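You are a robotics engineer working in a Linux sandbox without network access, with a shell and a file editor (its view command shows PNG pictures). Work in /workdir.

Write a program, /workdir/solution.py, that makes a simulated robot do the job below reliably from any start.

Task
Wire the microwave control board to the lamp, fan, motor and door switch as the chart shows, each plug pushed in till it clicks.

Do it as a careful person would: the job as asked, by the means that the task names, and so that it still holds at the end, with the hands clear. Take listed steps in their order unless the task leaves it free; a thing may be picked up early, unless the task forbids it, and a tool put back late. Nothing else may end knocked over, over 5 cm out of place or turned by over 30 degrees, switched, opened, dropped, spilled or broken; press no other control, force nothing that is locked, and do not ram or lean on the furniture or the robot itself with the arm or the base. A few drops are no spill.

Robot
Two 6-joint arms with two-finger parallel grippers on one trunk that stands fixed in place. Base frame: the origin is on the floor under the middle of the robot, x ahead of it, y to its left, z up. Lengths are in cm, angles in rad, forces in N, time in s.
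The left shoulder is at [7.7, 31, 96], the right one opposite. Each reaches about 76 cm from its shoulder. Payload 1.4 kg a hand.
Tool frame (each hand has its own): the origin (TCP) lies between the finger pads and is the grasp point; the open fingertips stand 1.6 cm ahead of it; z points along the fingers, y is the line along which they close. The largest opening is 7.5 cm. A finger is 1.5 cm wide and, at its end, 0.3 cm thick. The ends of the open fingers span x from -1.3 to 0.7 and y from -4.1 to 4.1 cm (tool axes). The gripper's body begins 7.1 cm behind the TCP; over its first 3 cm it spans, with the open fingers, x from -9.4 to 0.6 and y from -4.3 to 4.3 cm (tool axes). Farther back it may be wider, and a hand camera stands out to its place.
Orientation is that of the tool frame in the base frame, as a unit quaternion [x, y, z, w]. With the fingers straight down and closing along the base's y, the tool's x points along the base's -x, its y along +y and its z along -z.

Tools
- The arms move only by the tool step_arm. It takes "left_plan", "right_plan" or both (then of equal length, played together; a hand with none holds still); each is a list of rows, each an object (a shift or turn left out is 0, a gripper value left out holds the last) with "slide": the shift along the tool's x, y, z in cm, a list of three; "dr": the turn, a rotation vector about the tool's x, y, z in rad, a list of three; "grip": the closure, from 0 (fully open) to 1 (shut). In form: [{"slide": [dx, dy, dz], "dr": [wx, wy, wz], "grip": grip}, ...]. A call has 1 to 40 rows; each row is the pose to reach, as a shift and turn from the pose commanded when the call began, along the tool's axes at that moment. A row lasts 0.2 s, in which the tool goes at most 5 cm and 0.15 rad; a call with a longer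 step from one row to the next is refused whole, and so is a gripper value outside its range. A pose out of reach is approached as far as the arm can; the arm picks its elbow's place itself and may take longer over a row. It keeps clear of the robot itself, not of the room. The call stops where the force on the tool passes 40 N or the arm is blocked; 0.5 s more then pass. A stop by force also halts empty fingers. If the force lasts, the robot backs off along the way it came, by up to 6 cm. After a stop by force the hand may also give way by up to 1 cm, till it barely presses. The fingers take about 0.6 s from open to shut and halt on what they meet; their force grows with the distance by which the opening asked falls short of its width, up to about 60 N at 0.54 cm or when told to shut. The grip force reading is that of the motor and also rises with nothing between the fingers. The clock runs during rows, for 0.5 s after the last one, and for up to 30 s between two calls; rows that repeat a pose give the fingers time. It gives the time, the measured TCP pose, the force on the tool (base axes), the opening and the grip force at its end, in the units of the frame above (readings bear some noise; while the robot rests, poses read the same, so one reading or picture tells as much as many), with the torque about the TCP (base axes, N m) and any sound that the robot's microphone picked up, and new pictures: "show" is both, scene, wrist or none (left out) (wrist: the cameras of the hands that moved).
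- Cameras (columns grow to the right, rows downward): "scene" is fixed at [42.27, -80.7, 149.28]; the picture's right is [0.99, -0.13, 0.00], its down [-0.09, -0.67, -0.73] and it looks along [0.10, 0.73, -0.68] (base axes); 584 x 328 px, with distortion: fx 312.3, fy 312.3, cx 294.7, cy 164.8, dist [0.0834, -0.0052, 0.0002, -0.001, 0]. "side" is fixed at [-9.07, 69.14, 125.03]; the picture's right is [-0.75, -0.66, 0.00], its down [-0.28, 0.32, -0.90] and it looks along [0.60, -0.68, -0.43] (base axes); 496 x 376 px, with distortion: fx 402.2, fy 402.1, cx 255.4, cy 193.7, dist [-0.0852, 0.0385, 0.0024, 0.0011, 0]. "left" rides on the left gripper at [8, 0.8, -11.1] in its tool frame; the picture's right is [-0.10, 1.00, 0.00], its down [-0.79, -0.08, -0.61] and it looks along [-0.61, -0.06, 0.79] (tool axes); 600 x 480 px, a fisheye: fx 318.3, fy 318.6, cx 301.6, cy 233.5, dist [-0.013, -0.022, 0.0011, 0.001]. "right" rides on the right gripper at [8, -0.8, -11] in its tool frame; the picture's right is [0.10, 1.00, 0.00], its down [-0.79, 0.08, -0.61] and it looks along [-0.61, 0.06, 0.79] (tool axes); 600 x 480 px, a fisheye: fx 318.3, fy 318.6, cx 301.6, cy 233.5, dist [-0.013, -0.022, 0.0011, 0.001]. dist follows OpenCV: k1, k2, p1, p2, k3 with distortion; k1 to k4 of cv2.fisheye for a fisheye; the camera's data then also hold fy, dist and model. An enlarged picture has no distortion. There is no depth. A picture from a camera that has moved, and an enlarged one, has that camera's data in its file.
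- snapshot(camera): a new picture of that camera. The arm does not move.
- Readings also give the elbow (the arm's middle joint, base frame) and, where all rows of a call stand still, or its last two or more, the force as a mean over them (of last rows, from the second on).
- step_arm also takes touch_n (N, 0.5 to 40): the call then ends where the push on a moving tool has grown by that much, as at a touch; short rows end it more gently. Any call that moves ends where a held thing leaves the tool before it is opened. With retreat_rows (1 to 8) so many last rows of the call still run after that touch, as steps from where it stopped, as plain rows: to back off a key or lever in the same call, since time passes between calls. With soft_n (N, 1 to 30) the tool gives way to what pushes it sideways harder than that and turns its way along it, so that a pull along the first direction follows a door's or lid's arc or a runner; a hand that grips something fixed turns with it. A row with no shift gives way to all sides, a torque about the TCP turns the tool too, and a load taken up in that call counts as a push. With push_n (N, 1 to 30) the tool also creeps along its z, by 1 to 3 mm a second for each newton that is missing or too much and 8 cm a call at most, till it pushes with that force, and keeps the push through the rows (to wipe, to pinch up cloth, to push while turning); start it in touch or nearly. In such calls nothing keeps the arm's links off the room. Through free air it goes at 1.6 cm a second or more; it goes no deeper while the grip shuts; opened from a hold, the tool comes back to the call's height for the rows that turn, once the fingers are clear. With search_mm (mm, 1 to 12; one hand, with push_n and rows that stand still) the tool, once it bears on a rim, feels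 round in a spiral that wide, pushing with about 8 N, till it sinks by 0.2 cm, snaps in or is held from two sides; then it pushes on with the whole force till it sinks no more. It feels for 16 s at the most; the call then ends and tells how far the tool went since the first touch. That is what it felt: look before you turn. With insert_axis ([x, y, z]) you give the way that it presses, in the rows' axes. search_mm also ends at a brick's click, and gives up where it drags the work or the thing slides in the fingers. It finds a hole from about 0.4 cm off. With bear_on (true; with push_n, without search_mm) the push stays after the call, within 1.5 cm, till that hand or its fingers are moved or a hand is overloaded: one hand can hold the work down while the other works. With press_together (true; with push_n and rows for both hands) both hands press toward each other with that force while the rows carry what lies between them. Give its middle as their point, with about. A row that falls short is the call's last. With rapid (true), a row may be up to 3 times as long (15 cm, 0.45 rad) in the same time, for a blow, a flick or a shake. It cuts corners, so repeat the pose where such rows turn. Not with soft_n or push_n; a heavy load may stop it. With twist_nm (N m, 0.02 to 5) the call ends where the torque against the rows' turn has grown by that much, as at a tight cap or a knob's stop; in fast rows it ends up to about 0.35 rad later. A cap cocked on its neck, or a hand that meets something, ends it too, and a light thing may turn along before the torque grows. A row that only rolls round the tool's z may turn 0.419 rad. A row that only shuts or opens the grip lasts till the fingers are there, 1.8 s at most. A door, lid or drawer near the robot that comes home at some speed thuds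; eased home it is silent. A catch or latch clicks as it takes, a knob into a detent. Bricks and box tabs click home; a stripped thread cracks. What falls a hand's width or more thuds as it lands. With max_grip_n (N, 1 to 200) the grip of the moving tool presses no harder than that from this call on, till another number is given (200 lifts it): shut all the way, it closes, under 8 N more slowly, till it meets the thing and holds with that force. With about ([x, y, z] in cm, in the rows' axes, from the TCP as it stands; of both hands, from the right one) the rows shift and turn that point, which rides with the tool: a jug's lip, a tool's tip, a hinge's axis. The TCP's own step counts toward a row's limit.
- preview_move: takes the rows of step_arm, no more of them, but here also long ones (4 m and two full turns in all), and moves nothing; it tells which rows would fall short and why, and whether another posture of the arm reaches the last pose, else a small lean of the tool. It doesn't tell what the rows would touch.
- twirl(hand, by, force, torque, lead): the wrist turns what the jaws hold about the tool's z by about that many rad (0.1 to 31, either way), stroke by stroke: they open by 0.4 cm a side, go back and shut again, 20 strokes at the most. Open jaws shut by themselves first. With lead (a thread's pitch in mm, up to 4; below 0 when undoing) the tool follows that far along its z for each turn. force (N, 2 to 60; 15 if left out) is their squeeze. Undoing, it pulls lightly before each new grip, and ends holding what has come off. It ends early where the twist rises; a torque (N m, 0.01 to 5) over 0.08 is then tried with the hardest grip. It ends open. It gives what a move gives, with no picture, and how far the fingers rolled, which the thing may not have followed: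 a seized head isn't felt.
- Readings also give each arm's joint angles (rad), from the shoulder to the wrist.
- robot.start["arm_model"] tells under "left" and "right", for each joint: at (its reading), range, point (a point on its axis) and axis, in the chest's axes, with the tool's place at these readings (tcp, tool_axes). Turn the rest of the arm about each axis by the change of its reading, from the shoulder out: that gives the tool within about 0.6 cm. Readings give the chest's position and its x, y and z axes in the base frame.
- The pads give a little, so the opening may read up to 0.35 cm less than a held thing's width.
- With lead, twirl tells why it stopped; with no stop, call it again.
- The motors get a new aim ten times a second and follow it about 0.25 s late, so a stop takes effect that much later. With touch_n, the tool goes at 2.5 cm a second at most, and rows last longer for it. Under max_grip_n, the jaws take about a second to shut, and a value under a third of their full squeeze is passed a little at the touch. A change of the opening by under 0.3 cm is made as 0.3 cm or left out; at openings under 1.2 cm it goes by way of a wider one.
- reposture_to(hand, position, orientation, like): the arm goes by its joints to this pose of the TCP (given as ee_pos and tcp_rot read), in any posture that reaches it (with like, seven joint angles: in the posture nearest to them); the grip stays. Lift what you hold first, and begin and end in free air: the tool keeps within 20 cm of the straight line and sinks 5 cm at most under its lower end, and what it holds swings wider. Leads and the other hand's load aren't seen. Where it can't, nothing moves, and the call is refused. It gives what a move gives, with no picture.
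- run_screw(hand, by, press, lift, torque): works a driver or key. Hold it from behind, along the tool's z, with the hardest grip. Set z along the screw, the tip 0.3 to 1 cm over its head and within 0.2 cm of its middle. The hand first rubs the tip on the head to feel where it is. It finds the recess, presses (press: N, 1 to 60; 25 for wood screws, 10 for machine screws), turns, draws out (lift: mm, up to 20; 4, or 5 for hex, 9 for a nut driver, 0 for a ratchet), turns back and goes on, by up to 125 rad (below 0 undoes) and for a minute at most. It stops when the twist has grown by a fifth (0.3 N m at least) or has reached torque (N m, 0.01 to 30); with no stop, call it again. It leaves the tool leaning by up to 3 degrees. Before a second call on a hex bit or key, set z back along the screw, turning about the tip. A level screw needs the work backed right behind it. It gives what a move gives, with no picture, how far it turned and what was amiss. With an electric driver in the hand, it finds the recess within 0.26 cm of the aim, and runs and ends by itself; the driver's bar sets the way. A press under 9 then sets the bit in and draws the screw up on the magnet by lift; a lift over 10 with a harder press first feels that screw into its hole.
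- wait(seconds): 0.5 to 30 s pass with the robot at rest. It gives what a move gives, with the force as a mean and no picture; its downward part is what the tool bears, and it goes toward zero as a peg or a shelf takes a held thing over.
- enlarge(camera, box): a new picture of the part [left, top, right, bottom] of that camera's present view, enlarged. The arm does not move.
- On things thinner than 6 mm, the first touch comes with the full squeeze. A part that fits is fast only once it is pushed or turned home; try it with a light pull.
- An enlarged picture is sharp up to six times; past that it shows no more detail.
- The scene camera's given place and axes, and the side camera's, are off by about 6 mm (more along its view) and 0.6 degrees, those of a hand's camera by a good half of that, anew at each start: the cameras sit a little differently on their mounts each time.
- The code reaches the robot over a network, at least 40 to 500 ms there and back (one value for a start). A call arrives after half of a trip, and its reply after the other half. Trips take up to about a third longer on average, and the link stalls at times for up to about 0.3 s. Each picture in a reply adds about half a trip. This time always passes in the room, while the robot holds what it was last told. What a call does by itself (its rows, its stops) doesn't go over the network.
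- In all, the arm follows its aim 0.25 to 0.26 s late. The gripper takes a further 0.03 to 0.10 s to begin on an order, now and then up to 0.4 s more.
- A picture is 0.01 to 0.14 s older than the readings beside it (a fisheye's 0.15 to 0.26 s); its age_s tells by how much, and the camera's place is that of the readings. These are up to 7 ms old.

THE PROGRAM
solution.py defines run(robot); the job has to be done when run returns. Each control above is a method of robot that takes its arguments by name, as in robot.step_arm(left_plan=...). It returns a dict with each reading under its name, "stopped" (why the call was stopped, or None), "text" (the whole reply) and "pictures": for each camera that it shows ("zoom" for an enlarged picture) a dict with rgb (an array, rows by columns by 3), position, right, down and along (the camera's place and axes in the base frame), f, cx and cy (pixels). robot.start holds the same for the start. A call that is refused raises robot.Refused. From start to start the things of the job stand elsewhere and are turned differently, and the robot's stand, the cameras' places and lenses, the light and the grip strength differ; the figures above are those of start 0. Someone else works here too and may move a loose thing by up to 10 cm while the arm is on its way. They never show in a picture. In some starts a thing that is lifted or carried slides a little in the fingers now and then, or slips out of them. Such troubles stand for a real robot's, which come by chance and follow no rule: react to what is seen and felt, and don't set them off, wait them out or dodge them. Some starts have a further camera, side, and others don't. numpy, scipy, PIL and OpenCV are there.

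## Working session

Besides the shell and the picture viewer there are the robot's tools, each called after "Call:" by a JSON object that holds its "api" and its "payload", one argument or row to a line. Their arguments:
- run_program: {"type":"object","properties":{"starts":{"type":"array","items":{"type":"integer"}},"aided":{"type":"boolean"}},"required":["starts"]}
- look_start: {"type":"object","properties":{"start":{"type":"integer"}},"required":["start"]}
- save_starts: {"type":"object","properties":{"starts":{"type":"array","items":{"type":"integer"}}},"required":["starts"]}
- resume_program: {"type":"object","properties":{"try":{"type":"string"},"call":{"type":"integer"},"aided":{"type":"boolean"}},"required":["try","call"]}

Start 0 reads:
time_s: 0.0
left_ee_pos: [27.23, 45.02, 101.98]
left_tcp_rot: [-0.004, 1.0, 0.003, -0.001]
left_contact_force: [-0.9, 1.1, -0.2]
left_torque: [0.01, -0.03, 0.0]
left_width: 7.5
left_grasp_force: 0.1
left_joint angles: [-0.527, 0.103, 0.0, 1.559, 1.478, 1.578, -0.52]
left_elbow: [10.12, 32.39, 122.3]
right_ee_pos: [25.43, -47.52, 96.07]
right_tcp_rot: [0.005, 1.0, -0.003, -0.002]
right_contact_force: [0.3, 0.1, 0.4]
right_torque: [0.02, 0.01, -0.02]
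right_width: 7.5
right_grasp_force: 0.1
right_joint angles: [-0.63, 0.093, 0.0, 1.805, 1.243, 1.578, -0.62]
right_elbow: [9.6, -32.59, 122.29]
chest position: [0.01, -0.02, 96.01]
chest axes: [[1.0, -0.0004, 0.0], [0.0004, 1.0, 0.0], [0.0, 0.0, 1.0]]
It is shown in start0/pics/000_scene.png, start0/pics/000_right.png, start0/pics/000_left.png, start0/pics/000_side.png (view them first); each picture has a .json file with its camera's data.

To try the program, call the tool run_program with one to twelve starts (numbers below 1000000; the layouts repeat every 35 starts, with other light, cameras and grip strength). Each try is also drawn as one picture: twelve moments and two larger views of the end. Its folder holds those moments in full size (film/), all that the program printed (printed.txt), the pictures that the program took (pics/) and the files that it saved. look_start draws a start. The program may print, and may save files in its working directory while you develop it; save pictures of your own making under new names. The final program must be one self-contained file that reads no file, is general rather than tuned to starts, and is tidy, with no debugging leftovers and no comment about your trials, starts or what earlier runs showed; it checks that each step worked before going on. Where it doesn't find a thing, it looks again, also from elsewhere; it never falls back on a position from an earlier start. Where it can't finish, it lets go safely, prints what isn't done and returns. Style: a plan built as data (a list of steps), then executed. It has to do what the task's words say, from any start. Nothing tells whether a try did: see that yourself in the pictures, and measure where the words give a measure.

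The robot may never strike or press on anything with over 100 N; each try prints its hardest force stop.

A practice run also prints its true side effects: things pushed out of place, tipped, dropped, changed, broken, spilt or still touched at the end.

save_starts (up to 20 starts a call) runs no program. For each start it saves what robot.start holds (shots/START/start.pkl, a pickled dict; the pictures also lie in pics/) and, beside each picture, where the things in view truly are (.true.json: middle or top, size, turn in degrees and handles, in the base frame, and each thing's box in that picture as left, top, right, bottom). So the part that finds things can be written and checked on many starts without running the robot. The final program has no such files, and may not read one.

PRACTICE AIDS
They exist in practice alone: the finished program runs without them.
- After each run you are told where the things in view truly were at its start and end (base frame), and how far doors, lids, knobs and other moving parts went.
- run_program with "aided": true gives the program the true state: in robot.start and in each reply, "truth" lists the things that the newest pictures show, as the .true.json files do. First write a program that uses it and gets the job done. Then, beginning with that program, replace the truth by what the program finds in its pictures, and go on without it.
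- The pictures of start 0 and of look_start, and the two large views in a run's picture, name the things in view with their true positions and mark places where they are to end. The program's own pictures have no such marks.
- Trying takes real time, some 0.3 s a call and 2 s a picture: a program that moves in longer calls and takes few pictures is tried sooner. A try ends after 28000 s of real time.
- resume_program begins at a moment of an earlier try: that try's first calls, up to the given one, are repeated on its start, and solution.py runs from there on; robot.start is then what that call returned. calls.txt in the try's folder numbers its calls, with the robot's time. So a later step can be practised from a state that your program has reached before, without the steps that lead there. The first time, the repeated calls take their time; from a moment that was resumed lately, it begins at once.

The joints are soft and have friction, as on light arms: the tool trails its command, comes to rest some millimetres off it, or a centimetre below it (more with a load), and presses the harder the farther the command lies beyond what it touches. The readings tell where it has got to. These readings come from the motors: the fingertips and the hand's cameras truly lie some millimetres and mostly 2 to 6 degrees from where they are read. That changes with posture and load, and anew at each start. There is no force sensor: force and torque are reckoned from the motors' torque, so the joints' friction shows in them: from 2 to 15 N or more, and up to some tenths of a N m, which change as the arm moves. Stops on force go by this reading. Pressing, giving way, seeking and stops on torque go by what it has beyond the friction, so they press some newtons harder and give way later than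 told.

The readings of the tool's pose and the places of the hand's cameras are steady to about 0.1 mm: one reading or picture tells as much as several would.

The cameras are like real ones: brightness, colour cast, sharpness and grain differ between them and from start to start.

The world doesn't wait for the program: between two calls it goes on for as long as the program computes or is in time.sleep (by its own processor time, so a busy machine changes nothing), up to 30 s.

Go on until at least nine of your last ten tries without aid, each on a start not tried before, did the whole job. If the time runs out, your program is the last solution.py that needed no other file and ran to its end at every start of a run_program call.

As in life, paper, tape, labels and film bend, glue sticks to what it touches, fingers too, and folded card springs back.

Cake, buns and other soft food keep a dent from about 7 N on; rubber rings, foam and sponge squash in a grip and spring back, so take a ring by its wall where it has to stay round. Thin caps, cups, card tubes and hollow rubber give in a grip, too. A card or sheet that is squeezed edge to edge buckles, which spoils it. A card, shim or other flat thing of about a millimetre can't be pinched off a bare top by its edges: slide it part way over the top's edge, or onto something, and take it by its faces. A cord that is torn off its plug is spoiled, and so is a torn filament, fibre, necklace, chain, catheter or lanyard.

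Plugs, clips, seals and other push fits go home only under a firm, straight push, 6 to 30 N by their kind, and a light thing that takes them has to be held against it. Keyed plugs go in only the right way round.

```bash
cd /workdir; ls -laR . | head -60; cat start0/pics/*.json; nproc; free -g; python3 -c "import cv2, scipy, numpy; print(cv2.__version__, scipy.__version__, numpy.__version__)"; python3 --version; pip list 2>/dev/null | head -60
```

```text
.:
total 16
drwxr-xr-x  4 agent agent 4096 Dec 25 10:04 .
drwxr-xr-x 22 root  root  4096 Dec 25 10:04 ..
drwxr-xr-x  2 agent agent 4096 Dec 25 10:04 pics
drwxr-xr-x  3 agent agent 4096 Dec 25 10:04 start0

./pics:
total 8
drwxr-xr-x 2 agent agent 4096 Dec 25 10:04 .
drwxr-xr-x 4 agent agent 4096 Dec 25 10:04 ..

./start0:
total 12
drwxr-xr-x 3 agent agent 4096 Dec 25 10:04 .
drwxr-xr-x 4 agent agent 4096 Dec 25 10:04 ..
drwxr-xr-x 2 agent agent 4096 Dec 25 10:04 pics

./start0/pics:
total 1360
drwxr-xr-x 2 agent agent   4096 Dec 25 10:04 .
drwxr-xr-x 3 agent agent   4096 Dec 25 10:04 ..
-rw-r--r-- 1 agent agent    268 Jan  1  1970 000_left.json
-rw-r--r-- 1 agent agent 447813 Jan  1  1970 000_left.png
-rw-r--r-- 1 agent agent    272 Jan  1  1970 000_right.json
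-rw-r--r-- 1 agent agent 357742 Jan  1  1970 000_right.png
-rw-r--r-- 1 agent agent    273 Jan  1  1970 000_scene.json
-rw-r--r-- 1 agent agent 283704 Jan  1  1970 000_scene.png
-rw-r--r-- 1 agent agent    275 Jan  1  1970 000_side.json
-rw-r--r-- 1 agent agent 266976 Jan  1  1970 000_side.png
{"position": [19.26, 45.67, 113.09], "right": [0.089, 0.996, 0.0076], "down": [0.7895, -0.0751, 0.6092], "along": [0.6074, -0.0482, -0.793], "f": 318.3, "cx": 301.6, "cy": 233.5, "fy": 318.6, "dist": [-0.013, -0.022, 0.0011, 0.001], "model": "fisheye", "age_s": 0.195}{"position": [17.51, -48.12, 107.18], "right": [-0.0874, 0.9961, -0.0048], "down": [0.7909, 0.0722, 0.6078], "along": [0.6058, 0.0494, -0.7941], "f": 318.3, "cx": 301.6, "cy": 233.5, "fy": 318.6, "dist": [-0.013, -0.022, 0.0011, 0.001], "model": "fisheye", "age_s": 0.235}{"position": [42.27, -80.7, 149.28], "right": [0.9912, -0.1322, 0.0], "down": [-0.0899, -0.6737, -0.7335], "along": [0.097, 0.7271, -0.6797], "f": 312.3, "cx": 294.7, "cy": 164.8, "fy": 312.3, "dist": [0.0834, -0.0052, 0.0002, -0.001, 0], "model": "radial", "age_s": 0.066}{"position": [-9.07, 69.14, 125.03], "right": [-0.7526, -0.6585, 0.0], "down": [-0.2819, 0.3222, -0.9037], "along": [0.5951, -0.6802, -0.4281], "f": 402.2, "cx": 255.4, "cy": 193.7, "fy": 402.1, "dist": [-0.0852, 0.0385, 0.0024, 0.0011, 0], "model": "radial", "age_s": 0.098}2
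               total        used        free      shared  buff/cache   available
Mem:               3           0           3           0           0           3
Swap:              0           0           0
4.12.0 1.16.1 2.3.5
Python 3.13.15
```

View /workdir/start0/pics/000_scene.png

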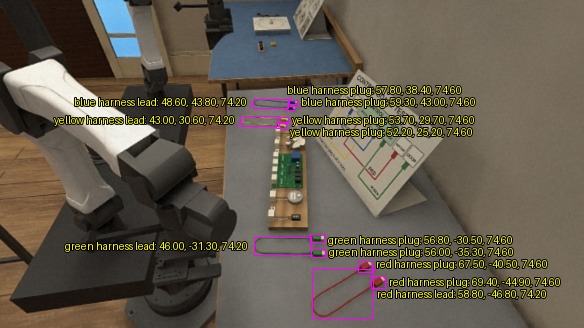

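View /workdir/start0/pics/000_right.png

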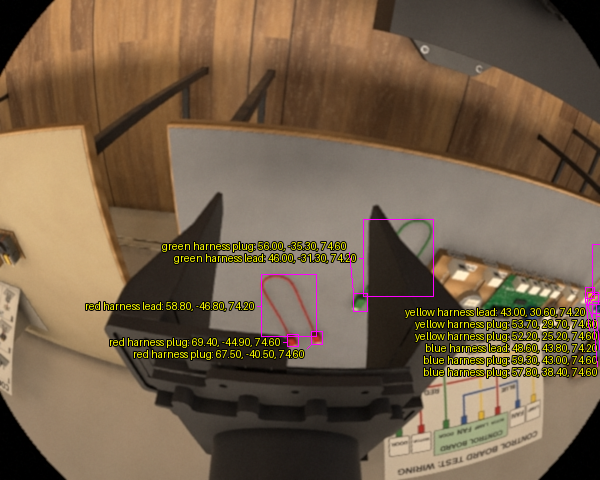

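View /workdir/start0/pics/000_left.png

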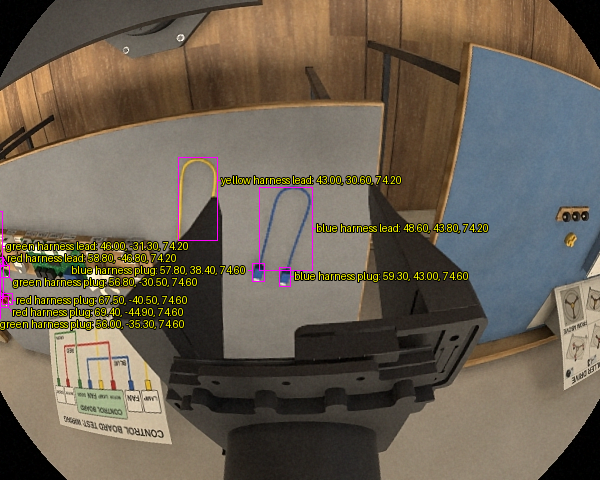

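View /workdir/start0/pics/000_side.png

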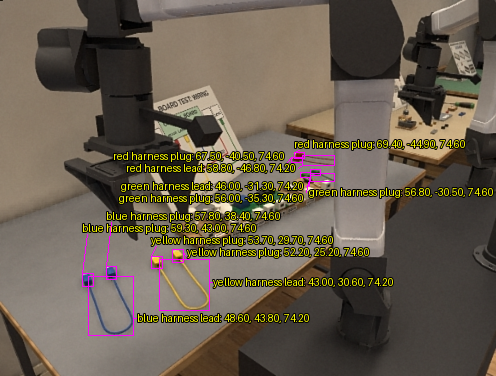

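Call:
{"api": "save_starts", "payload": {
  "starts": [0,1,2,3,4,5,6,7,8,9,10,11,12,13,14,15,16,17,18,19]
}}

```text
shots/0: start.pkl, pics/000_scene.true.json, pics/000_right.true.json, pics/000_left.true.json, pics/000_side.true.json
shots/1: start.pkl, pics/000_scene.true.json, pics/000_right.true.json, pics/000_left.true.json, pics/000_side.true.json
shots/2: start.pkl, pics/000_scene.true.json, pics/000_right.true.json, pics/000_left.true.json, pics/000_side.true.json
shots/3: start.pkl, pics/000_scene.true.json, pics/000_right.true.json, pics/000_left.true.json, pics/000_side.true.json
shots/4: start.pkl, pics/000_scene.true.json, pics/000_right.true.json, pics/000_left.true.json, pics/000_side.true.json
shots/5: start.pkl, pics/000_scene.true.json, pics/000_right.true.json, pics/000_left.true.json, pics/000_side.true.json
shots/6: start.pkl, pics/000_scene.true.json, pics/000_right.true.json, pics/000_left.true.json, pics/000_side.true.json
shots/7: start.pkl, pics/000_scene.true.json, pics/000_right.true.json, pics/000_left.true.json, pics/000_side.true.json
shots/8: start.pkl, pics/000_scene.true.json, pics/000_right.true.json, pics/000_left.true.json, pics/000_side.true.json
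shots/9: start.pkl, pics/000_scene.true.json, pics/000_right.true.json, pics/000_left.true.json, pics/000_side.true.json
shots/10: start.pkl, pics/000_scene.true.json, pics/000_right.true.json, pics/000_left.true.json, pics/000_side.true.json
shots/11: start.pkl, pics/000_scene.true.json, pics/000_right.true.json, pics/000_left.true.json, pics/000_side.true.json
shots/12: start.pkl, pics/000_scene.true.json, pics/000_right.true.json, pics/000_left.true.json, pics/000_side.true.json
shots/13: start.pkl, pics/000_scene.true.json, pics/000_right.true.json, pics/000_left.true.json, pics/000_side.true.json
shots/14: start.pkl, pics/000_scene.true.json, pics/000_right.true.json, pics/000_left.true.json, pics/000_side.true.json
shots/15: start.pkl, pics/000_scene.true.json, pics/000_right.true.json, pics/000_left.true.json, pics/000_side.true.json
shots/16: start.pkl, pics/000_scene.true.json, pics/000_right.true.json, pics/000_left.true.json, pics/000_side.true.json
shots/17: start.pkl, pics/000_scene.true.json, pics/000_right.true.json, pics/000_left.true.json, pics/000_side.true.json
shots/18: start.pkl, pics/000_scene.true.json, pics/000_right.true.json, pics/000_left.true.json, pics/000_side.true.json
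shots/19: start.pkl, pics/000_scene.true.json, pics/000_right.true.json, pics/000_left.true.json, pics/000_side.true.json
```

```bash
cd /workdir; ls -R shots | head -40; cat shots/0/pics/*scene*.true.json
```

```text
shots:
0
1
10
11
12
13
14
15
16
17
18
19
2
3
4
5
6
7
8
9

shots/0:
pics
start.pkl

shots/0/pics:
000_left.json
000_left.png
000_left.true.json
000_right.json
000_right.png
000_right.true.json
000_scene.json
000_scene.png
000_scene.true.json
000_side.json
000_side.png
000_side.true.json

{"time_s": 0.0, "things": [{"name": "yellow harness lead", "centre": [43.0, 30.6, 74.2], "corners": [[50.2, 25.8, 74.6], [51.7, 30.4, 74.6], [37.2, 34.3, 74.2], [36.1, 30.9, 74.2]], "top_z": 74.6, "box": [241, 116, 279, 126]}, {"name": "yellow harness plug", "centre": [53.7, 29.7, 74.6], "size": [1.5, 1.3, 3.2], "yaw": -108.0, "tilt": 90, "foot_top_z": [74.0, 75.3], "box": [279, 117, 288, 122]}, {"name": "yellow harness plug", "centre": [52.2, 25.2, 74.6], "size": [1.5, 1.3, 3.2], "yaw": -108.0, "tilt": 90, "foot_top_z": [74.0, 75.3], "box": [276, 123, 286, 128]}, {"name": "blue harness lead", "centre": [48.6, 43.8, 74.2], "corners": [[55.8, 39.0, 74.6], [57.3, 43.6, 74.6], [42.8, 47.5, 74.2], [41.7, 44.1, 74.2]], "top_z": 74.6, "box": [253, 99, 288, 108]}, {"name": "blue harness plug", "centre": [59.3, 43.0, 74.6], "size": [1.5, 1.3, 3.2], "yaw": -108.0, "tilt": 90, "foot_top_z": [74.0, 75.3], "box": [288, 100, 297, 104]}, {"name": "blue harness plug", "centre": [57.8, 38.4, 74.6], "size": [1.5, 1.3, 3.2], "yaw": -108.0, "tilt": 90, "foot_top_z": [74.0, 75.3], "box": [287, 106, 295, 110]}, {"name": "red harness lead", "centre": [58.8, -46.8, 74.2], "corners": [[53.5, -51.1, 74.2], [67.5, -45.7, 74.6], [65.6, -41.3, 74.6], [52.1, -47.7, 74.2]], "top_z": 74.6, "box": [312,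 269, 373, 318]}, {"name": "red harness plug", "centre": [67.5, -40.5, 74.6], "size": [1.5, 1.3, 3.2], "yaw": -67.0, "tilt": 90, "foot_top_z": [74.0, 75.3], "box": [358, 261, 372, 272]}, {"name": "red harness plug", "centre": [69.4, -44.9, 74.6], "size": [1.5, 1.3, 3.2], "yaw": -67.0, "tilt": 90, "foot_top_z": [74.0, 75.3], "box": [371, 276, 385, 288]}, {"name": "green harness lead", "centre": [46.0, -31.3, 74.2], "corners": [[53.9, -35.0, 74.6], [54.7, -30.2, 74.6], [39.8, -28.5, 74.2], [39.3, -32.1, 74.2]], "top_z": 74.6, "box": [254, 237, 311, 255]}, {"name": "green harness plug", "centre": [56.8, -30.5, 74.6], "size": [1.5, 1.3, 3.2], "yaw": -99.0, "tilt": 90, "foot_top_z": [74.0, 75.3], "box": [310, 234, 324, 242]}, {"name": "green harness plug", "centre": [56.0, -35.3, 74.6], "size": [1.5, 1.3, 3.2], "yaw": -99.0, "tilt": 90, "foot_top_z": [74.0, 75.3], "box": [311, 249, 325, 257]}]}
```

Call:
{"api": "save_starts", "payload": {
  "starts": [20,21,22,23,24,25,26,27,28,29,30,31,32,33,34]
}}

```text
shots/20: start.pkl, pics/000_scene.true.json, pics/000_right.true.json, pics/000_left.true.json, pics/000_side.true.json
shots/21: start.pkl, pics/000_scene.true.json, pics/000_right.true.json, pics/000_left.true.json, pics/000_side.true.json
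shots/22: start.pkl, pics/000_scene.true.json, pics/000_right.true.json, pics/000_left.true.json, pics/000_side.true.json
shots/23: start.pkl, pics/000_scene.true.json, pics/000_right.true.json, pics/000_left.true.json, pics/000_side.true.json
shots/24: start.pkl, pics/000_scene.true.json, pics/000_right.true.json, pics/000_left.true.json, pics/000_side.true.json
shots/25: start.pkl, pics/000_scene.true.json, pics/000_right.true.json, pics/000_left.true.json, pics/000_side.true.json
shots/26: start.pkl, pics/000_scene.true.json, pics/000_right.true.json, pics/000_left.true.json, pics/000_side.true.json
shots/27: start.pkl, pics/000_scene.true.json, pics/000_right.true.json, pics/000_left.true.json, pics/000_side.true.json
shots/28: start.pkl, pics/000_scene.true.json, pics/000_right.true.json, pics/000_left.true.json, pics/000_side.true.json
shots/29: start.pkl, pics/000_scene.true.json, pics/000_right.true.json, pics/000_left.true.json, pics/000_side.true.json
shots/30: start.pkl, pics/000_scene.true.json, pics/000_right.true.json, pics/000_left.true.json, pics/000_side.true.json
shots/31: start.pkl, pics/000_scene.true.json, pics/000_right.true.json, pics/000_left.true.json, pics/000_side.true.json
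shots/32: start.pkl, pics/000_scene.true.json, pics/000_right.true.json, pics/000_left.true.json, pics/000_side.true.json
shots/33: start.pkl, pics/000_scene.true.json, pics/000_right.true.json, pics/000_left.true.json, pics/000_side.true.json
shots/34: start.pkl, pics/000_scene.true.json, pics/000_right.true.json, pics/000_left.true.json, pics/000_side.true.json
```

```bash
cd /workdir; python3 -c "
import pickle, numpy as np
s=pickle.load(open('shots/0/start.pkl','rb'))
def show(d,ind=0):
    for k,v in d.items():
        if isinstance(v,dict): print(' '*ind+k); show(v,ind+2)
        elif isinstance(v,np.ndarray) and v.size>50: print(' '*ind+k,v.shape,v.dtype)
        else: print(' '*ind+k,repr(v)[:1500])
show(s)
import cv2
ims=[cv2.resize(cv2.imread(f'shots/{i}/pics/000_scene.png'),(584,328)) for i in range(12)]
cv2.imwrite('m.png',np.vstack([np.hstack(ims[i*3:i*3+3]) for i in range(4)]))
"
```

```text
stopped None
text 'time_s: 0.0\nleft_ee_pos: [27.23, 45.02, 101.98]\nleft_tcp_rot: [-0.004, 1.0, 0.003, -0.001]\nleft_contact_force: [-0.9, 1.1, -0.2]\nleft_torque: [0.01, -0.03, 0.0]\nleft_width: 7.5\nleft_grasp_force: 0.1\nleft_joint angles: [-0.527, 0.103, 0.0, 1.559, 1.478, 1.578, -0.52]\nleft_elbow: [10.12, 32.39, 122.3]\nright_ee_pos: [25.43, -47.52, 96.07]\nright_tcp_rot: [0.005, 1.0, -0.003, -0.002]\nright_contact_force: [0.3, 0.1, 0.4]\nright_torque: [0.02, 0.01, -0.02]\nright_width: 7.5\nright_grasp_force: 0.1\nright_joint angles: [-0.63, 0.093, 0.0, 1.805, 1.243, 1.578, -0.62]\nright_elbow: [9.6, -32.59, 122.29]\nchest position: [0.01, -0.02, 96.01]\nchest axes: [[1.0, -0.0004, 0.0], [0.0004, 1.0, 0.0], [0.0, 0.0, 1.0]]'
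time_s 0.0
left_ee_pos [27.23, 45.02, 101.98]
left_tcp_rot [-0.004, 1.0, 0.003, -0.001]
left_contact_force [-0.9, 1.1, -0.2]
left_torque [0.01, -0.03, 0.0]
left_width 7.5
left_grasp_force 0.1
left_joint angles [-0.527, 0.103, 0.0, 1.559, 1.478, 1.578, -0.52]
left_elbow [10.12, 32.39, 122.3]
right_ee_pos [25.43, -47.52, 96.07]
right_tcp_rot [0.005, 1.0, -0.003, -0.002]
right_contact_force [0.3, 0.1, 0.4]
right_torque [0.02, 0.01, -0.02]
right_width 7.5
right_grasp_force 0.1
right_joint angles [-0.63, 0.093, 0.0, 1.805, 1.243, 1.578, -0.62]
right_elbow [9.6, -32.59, 122.29]
chest position [0.01, -0.02, 96.01]
chest axes [[1.0, -0.0004, 0.0], [0.0004, 1.0, 0.0], [0.0, 0.0, 1.0]]
pictures
  scene
    position array([ 42.27, -80.7 , 149.28])
    right array([ 0.9912, -0.1322,  0.    ])
    down array([-0.0899, -0.6737, -0.7335])
    along array([ 0.097 ,  0.7271, -0.6797])
    f 312.3
    cx 294.7
    cy 164.8
    fy 312.3
    dist array([ 0.0834, -0.0052,  0.0002, -0.001 ,  0.    ])
    model 'radial'
    age_s 0.066
    rgb (328, 584, 3) uint8
  right
    position array([ 17.51, -48.12, 107.18])
    right array([-0.0874,  0.9961, -0.0048])
    down array([0.7909, 0.0722, 0.6078])
    along array([ 0.6058,  0.0494, -0.7941])
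    f 318.3
    cx 301.6
    cy 233.5
    fy 318.6
    dist array([-0.013 , -0.022 ,  0.0011,  0.001 ])
    model 'fisheye'
    age_s 0.235
    rgb (480, 600, 3) uint8
  left
    position array([ 19.26,  45.67, 113.09])
    right array([0.089 , 0.996 , 0.0076])
    down array([ 0.7895, -0.0751,  0.6092])
    along array([ 0.6074, -0.0482, -0.793 ])
    f 318.3
    cx 301.6
    cy 233.5
    fy 318.6
    dist array([-0.013 , -0.022 ,  0.0011,  0.001 ])
    model 'fisheye'
    age_s 0.195
    rgb (480, 600, 3) uint8
  side
    position array([ -9.07,  69.14, 125.03])
    right array([-0.7526, -0.6585,  0.    ])
    down array([-0.2819,  0.3222, -0.9037])
    along array([ 0.5951, -0.6802, -0.4281])
    f 402.2
    cx 255.4
    cy 193.7
    fy 402.1
    dist array([-0.0852,  0.0385,  0.0024,  0.0011,  0.    ])
    model 'radial'
    age_s 0.098
    rgb (376, 496, 3) uint8
arm_model
  left
    at [-0.52761, 0.10367, 0.0, 1.55858, 1.47777, 1.57778, -0.51924]
    range [[-2.58309, 3.01942], [-1.53589, 2.05949], [0.0, 0.0], [0.03491, 3.05433], [-1.53589, 1.53589], [0.03491, 3.10669], [-2.05949, 2.05949]]
    point [[6.0, 30.0, -4.09], [7.73, 31.0, 0.0], [7.73, 31.0, 0.0], [10.09, 32.38, 26.26], [31.64, 44.94, 30.0], [35.06, 46.94, 22.6], [31.64, 44.97, 19.07]]
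    axis [[0.0, 0.0, -1.0], [-0.5035, 0.864, 0.0], [0.0, 0.0, 0.0], [-0.5035, 0.864, 0.0], [-0.5035, 0.864, 0.0], [0.864, 0.5035, 0.0016], [0.0021, -0.0069, 1.0]]
    slides [False, False, False, False, False, False, False]
    tcp [27.21, 45.03, 5.98]
    tool_axes [[-1.0, -0.0084, 0.0021], [-0.0084, 0.9999, 0.0069], [-0.0021, 0.0069, -1.0]]
  right
    at [-0.63059, 0.0932, 0.0, 1.80519, 1.2432, 1.57813, -0.61994]
    range [[-2.58309, 3.01942], [-1.53589, 2.05949], [0.0, 0.0], [0.03491, 3.05433], [-1.53589, 1.53589], [0.03491, 3.10669], [-2.05949, 2.05949]]
    point [[6.0, -30.0, -4.09], [7.62, -31.18, 0.0], [7.62, -31.18, 0.0], [9.6, -32.63, 26.29], [29.9, -47.44, 24.08], [33.09, -49.77, 16.69], [29.88, -47.47, 13.15]]
    axis [[0.0, 0.0, 1.0], [0.5896, 0.8077, 0.0], [0.0, 0.0, 0.0], [0.5896, 0.8077, 0.0], [0.5896, 0.8077, 0.0], [-0.8077, 0.5896, -0.0001], [-0.0042, -0.006, -1.0]]
    slides [False, False, False, False, False, False, False]
    tcp [25.43, -47.5, 0.07]
    tool_axes [[-0.9999, 0.0107, 0.0041], [0.0107, 0.9999, -0.006], [-0.0042, -0.006, -1.0]]
```

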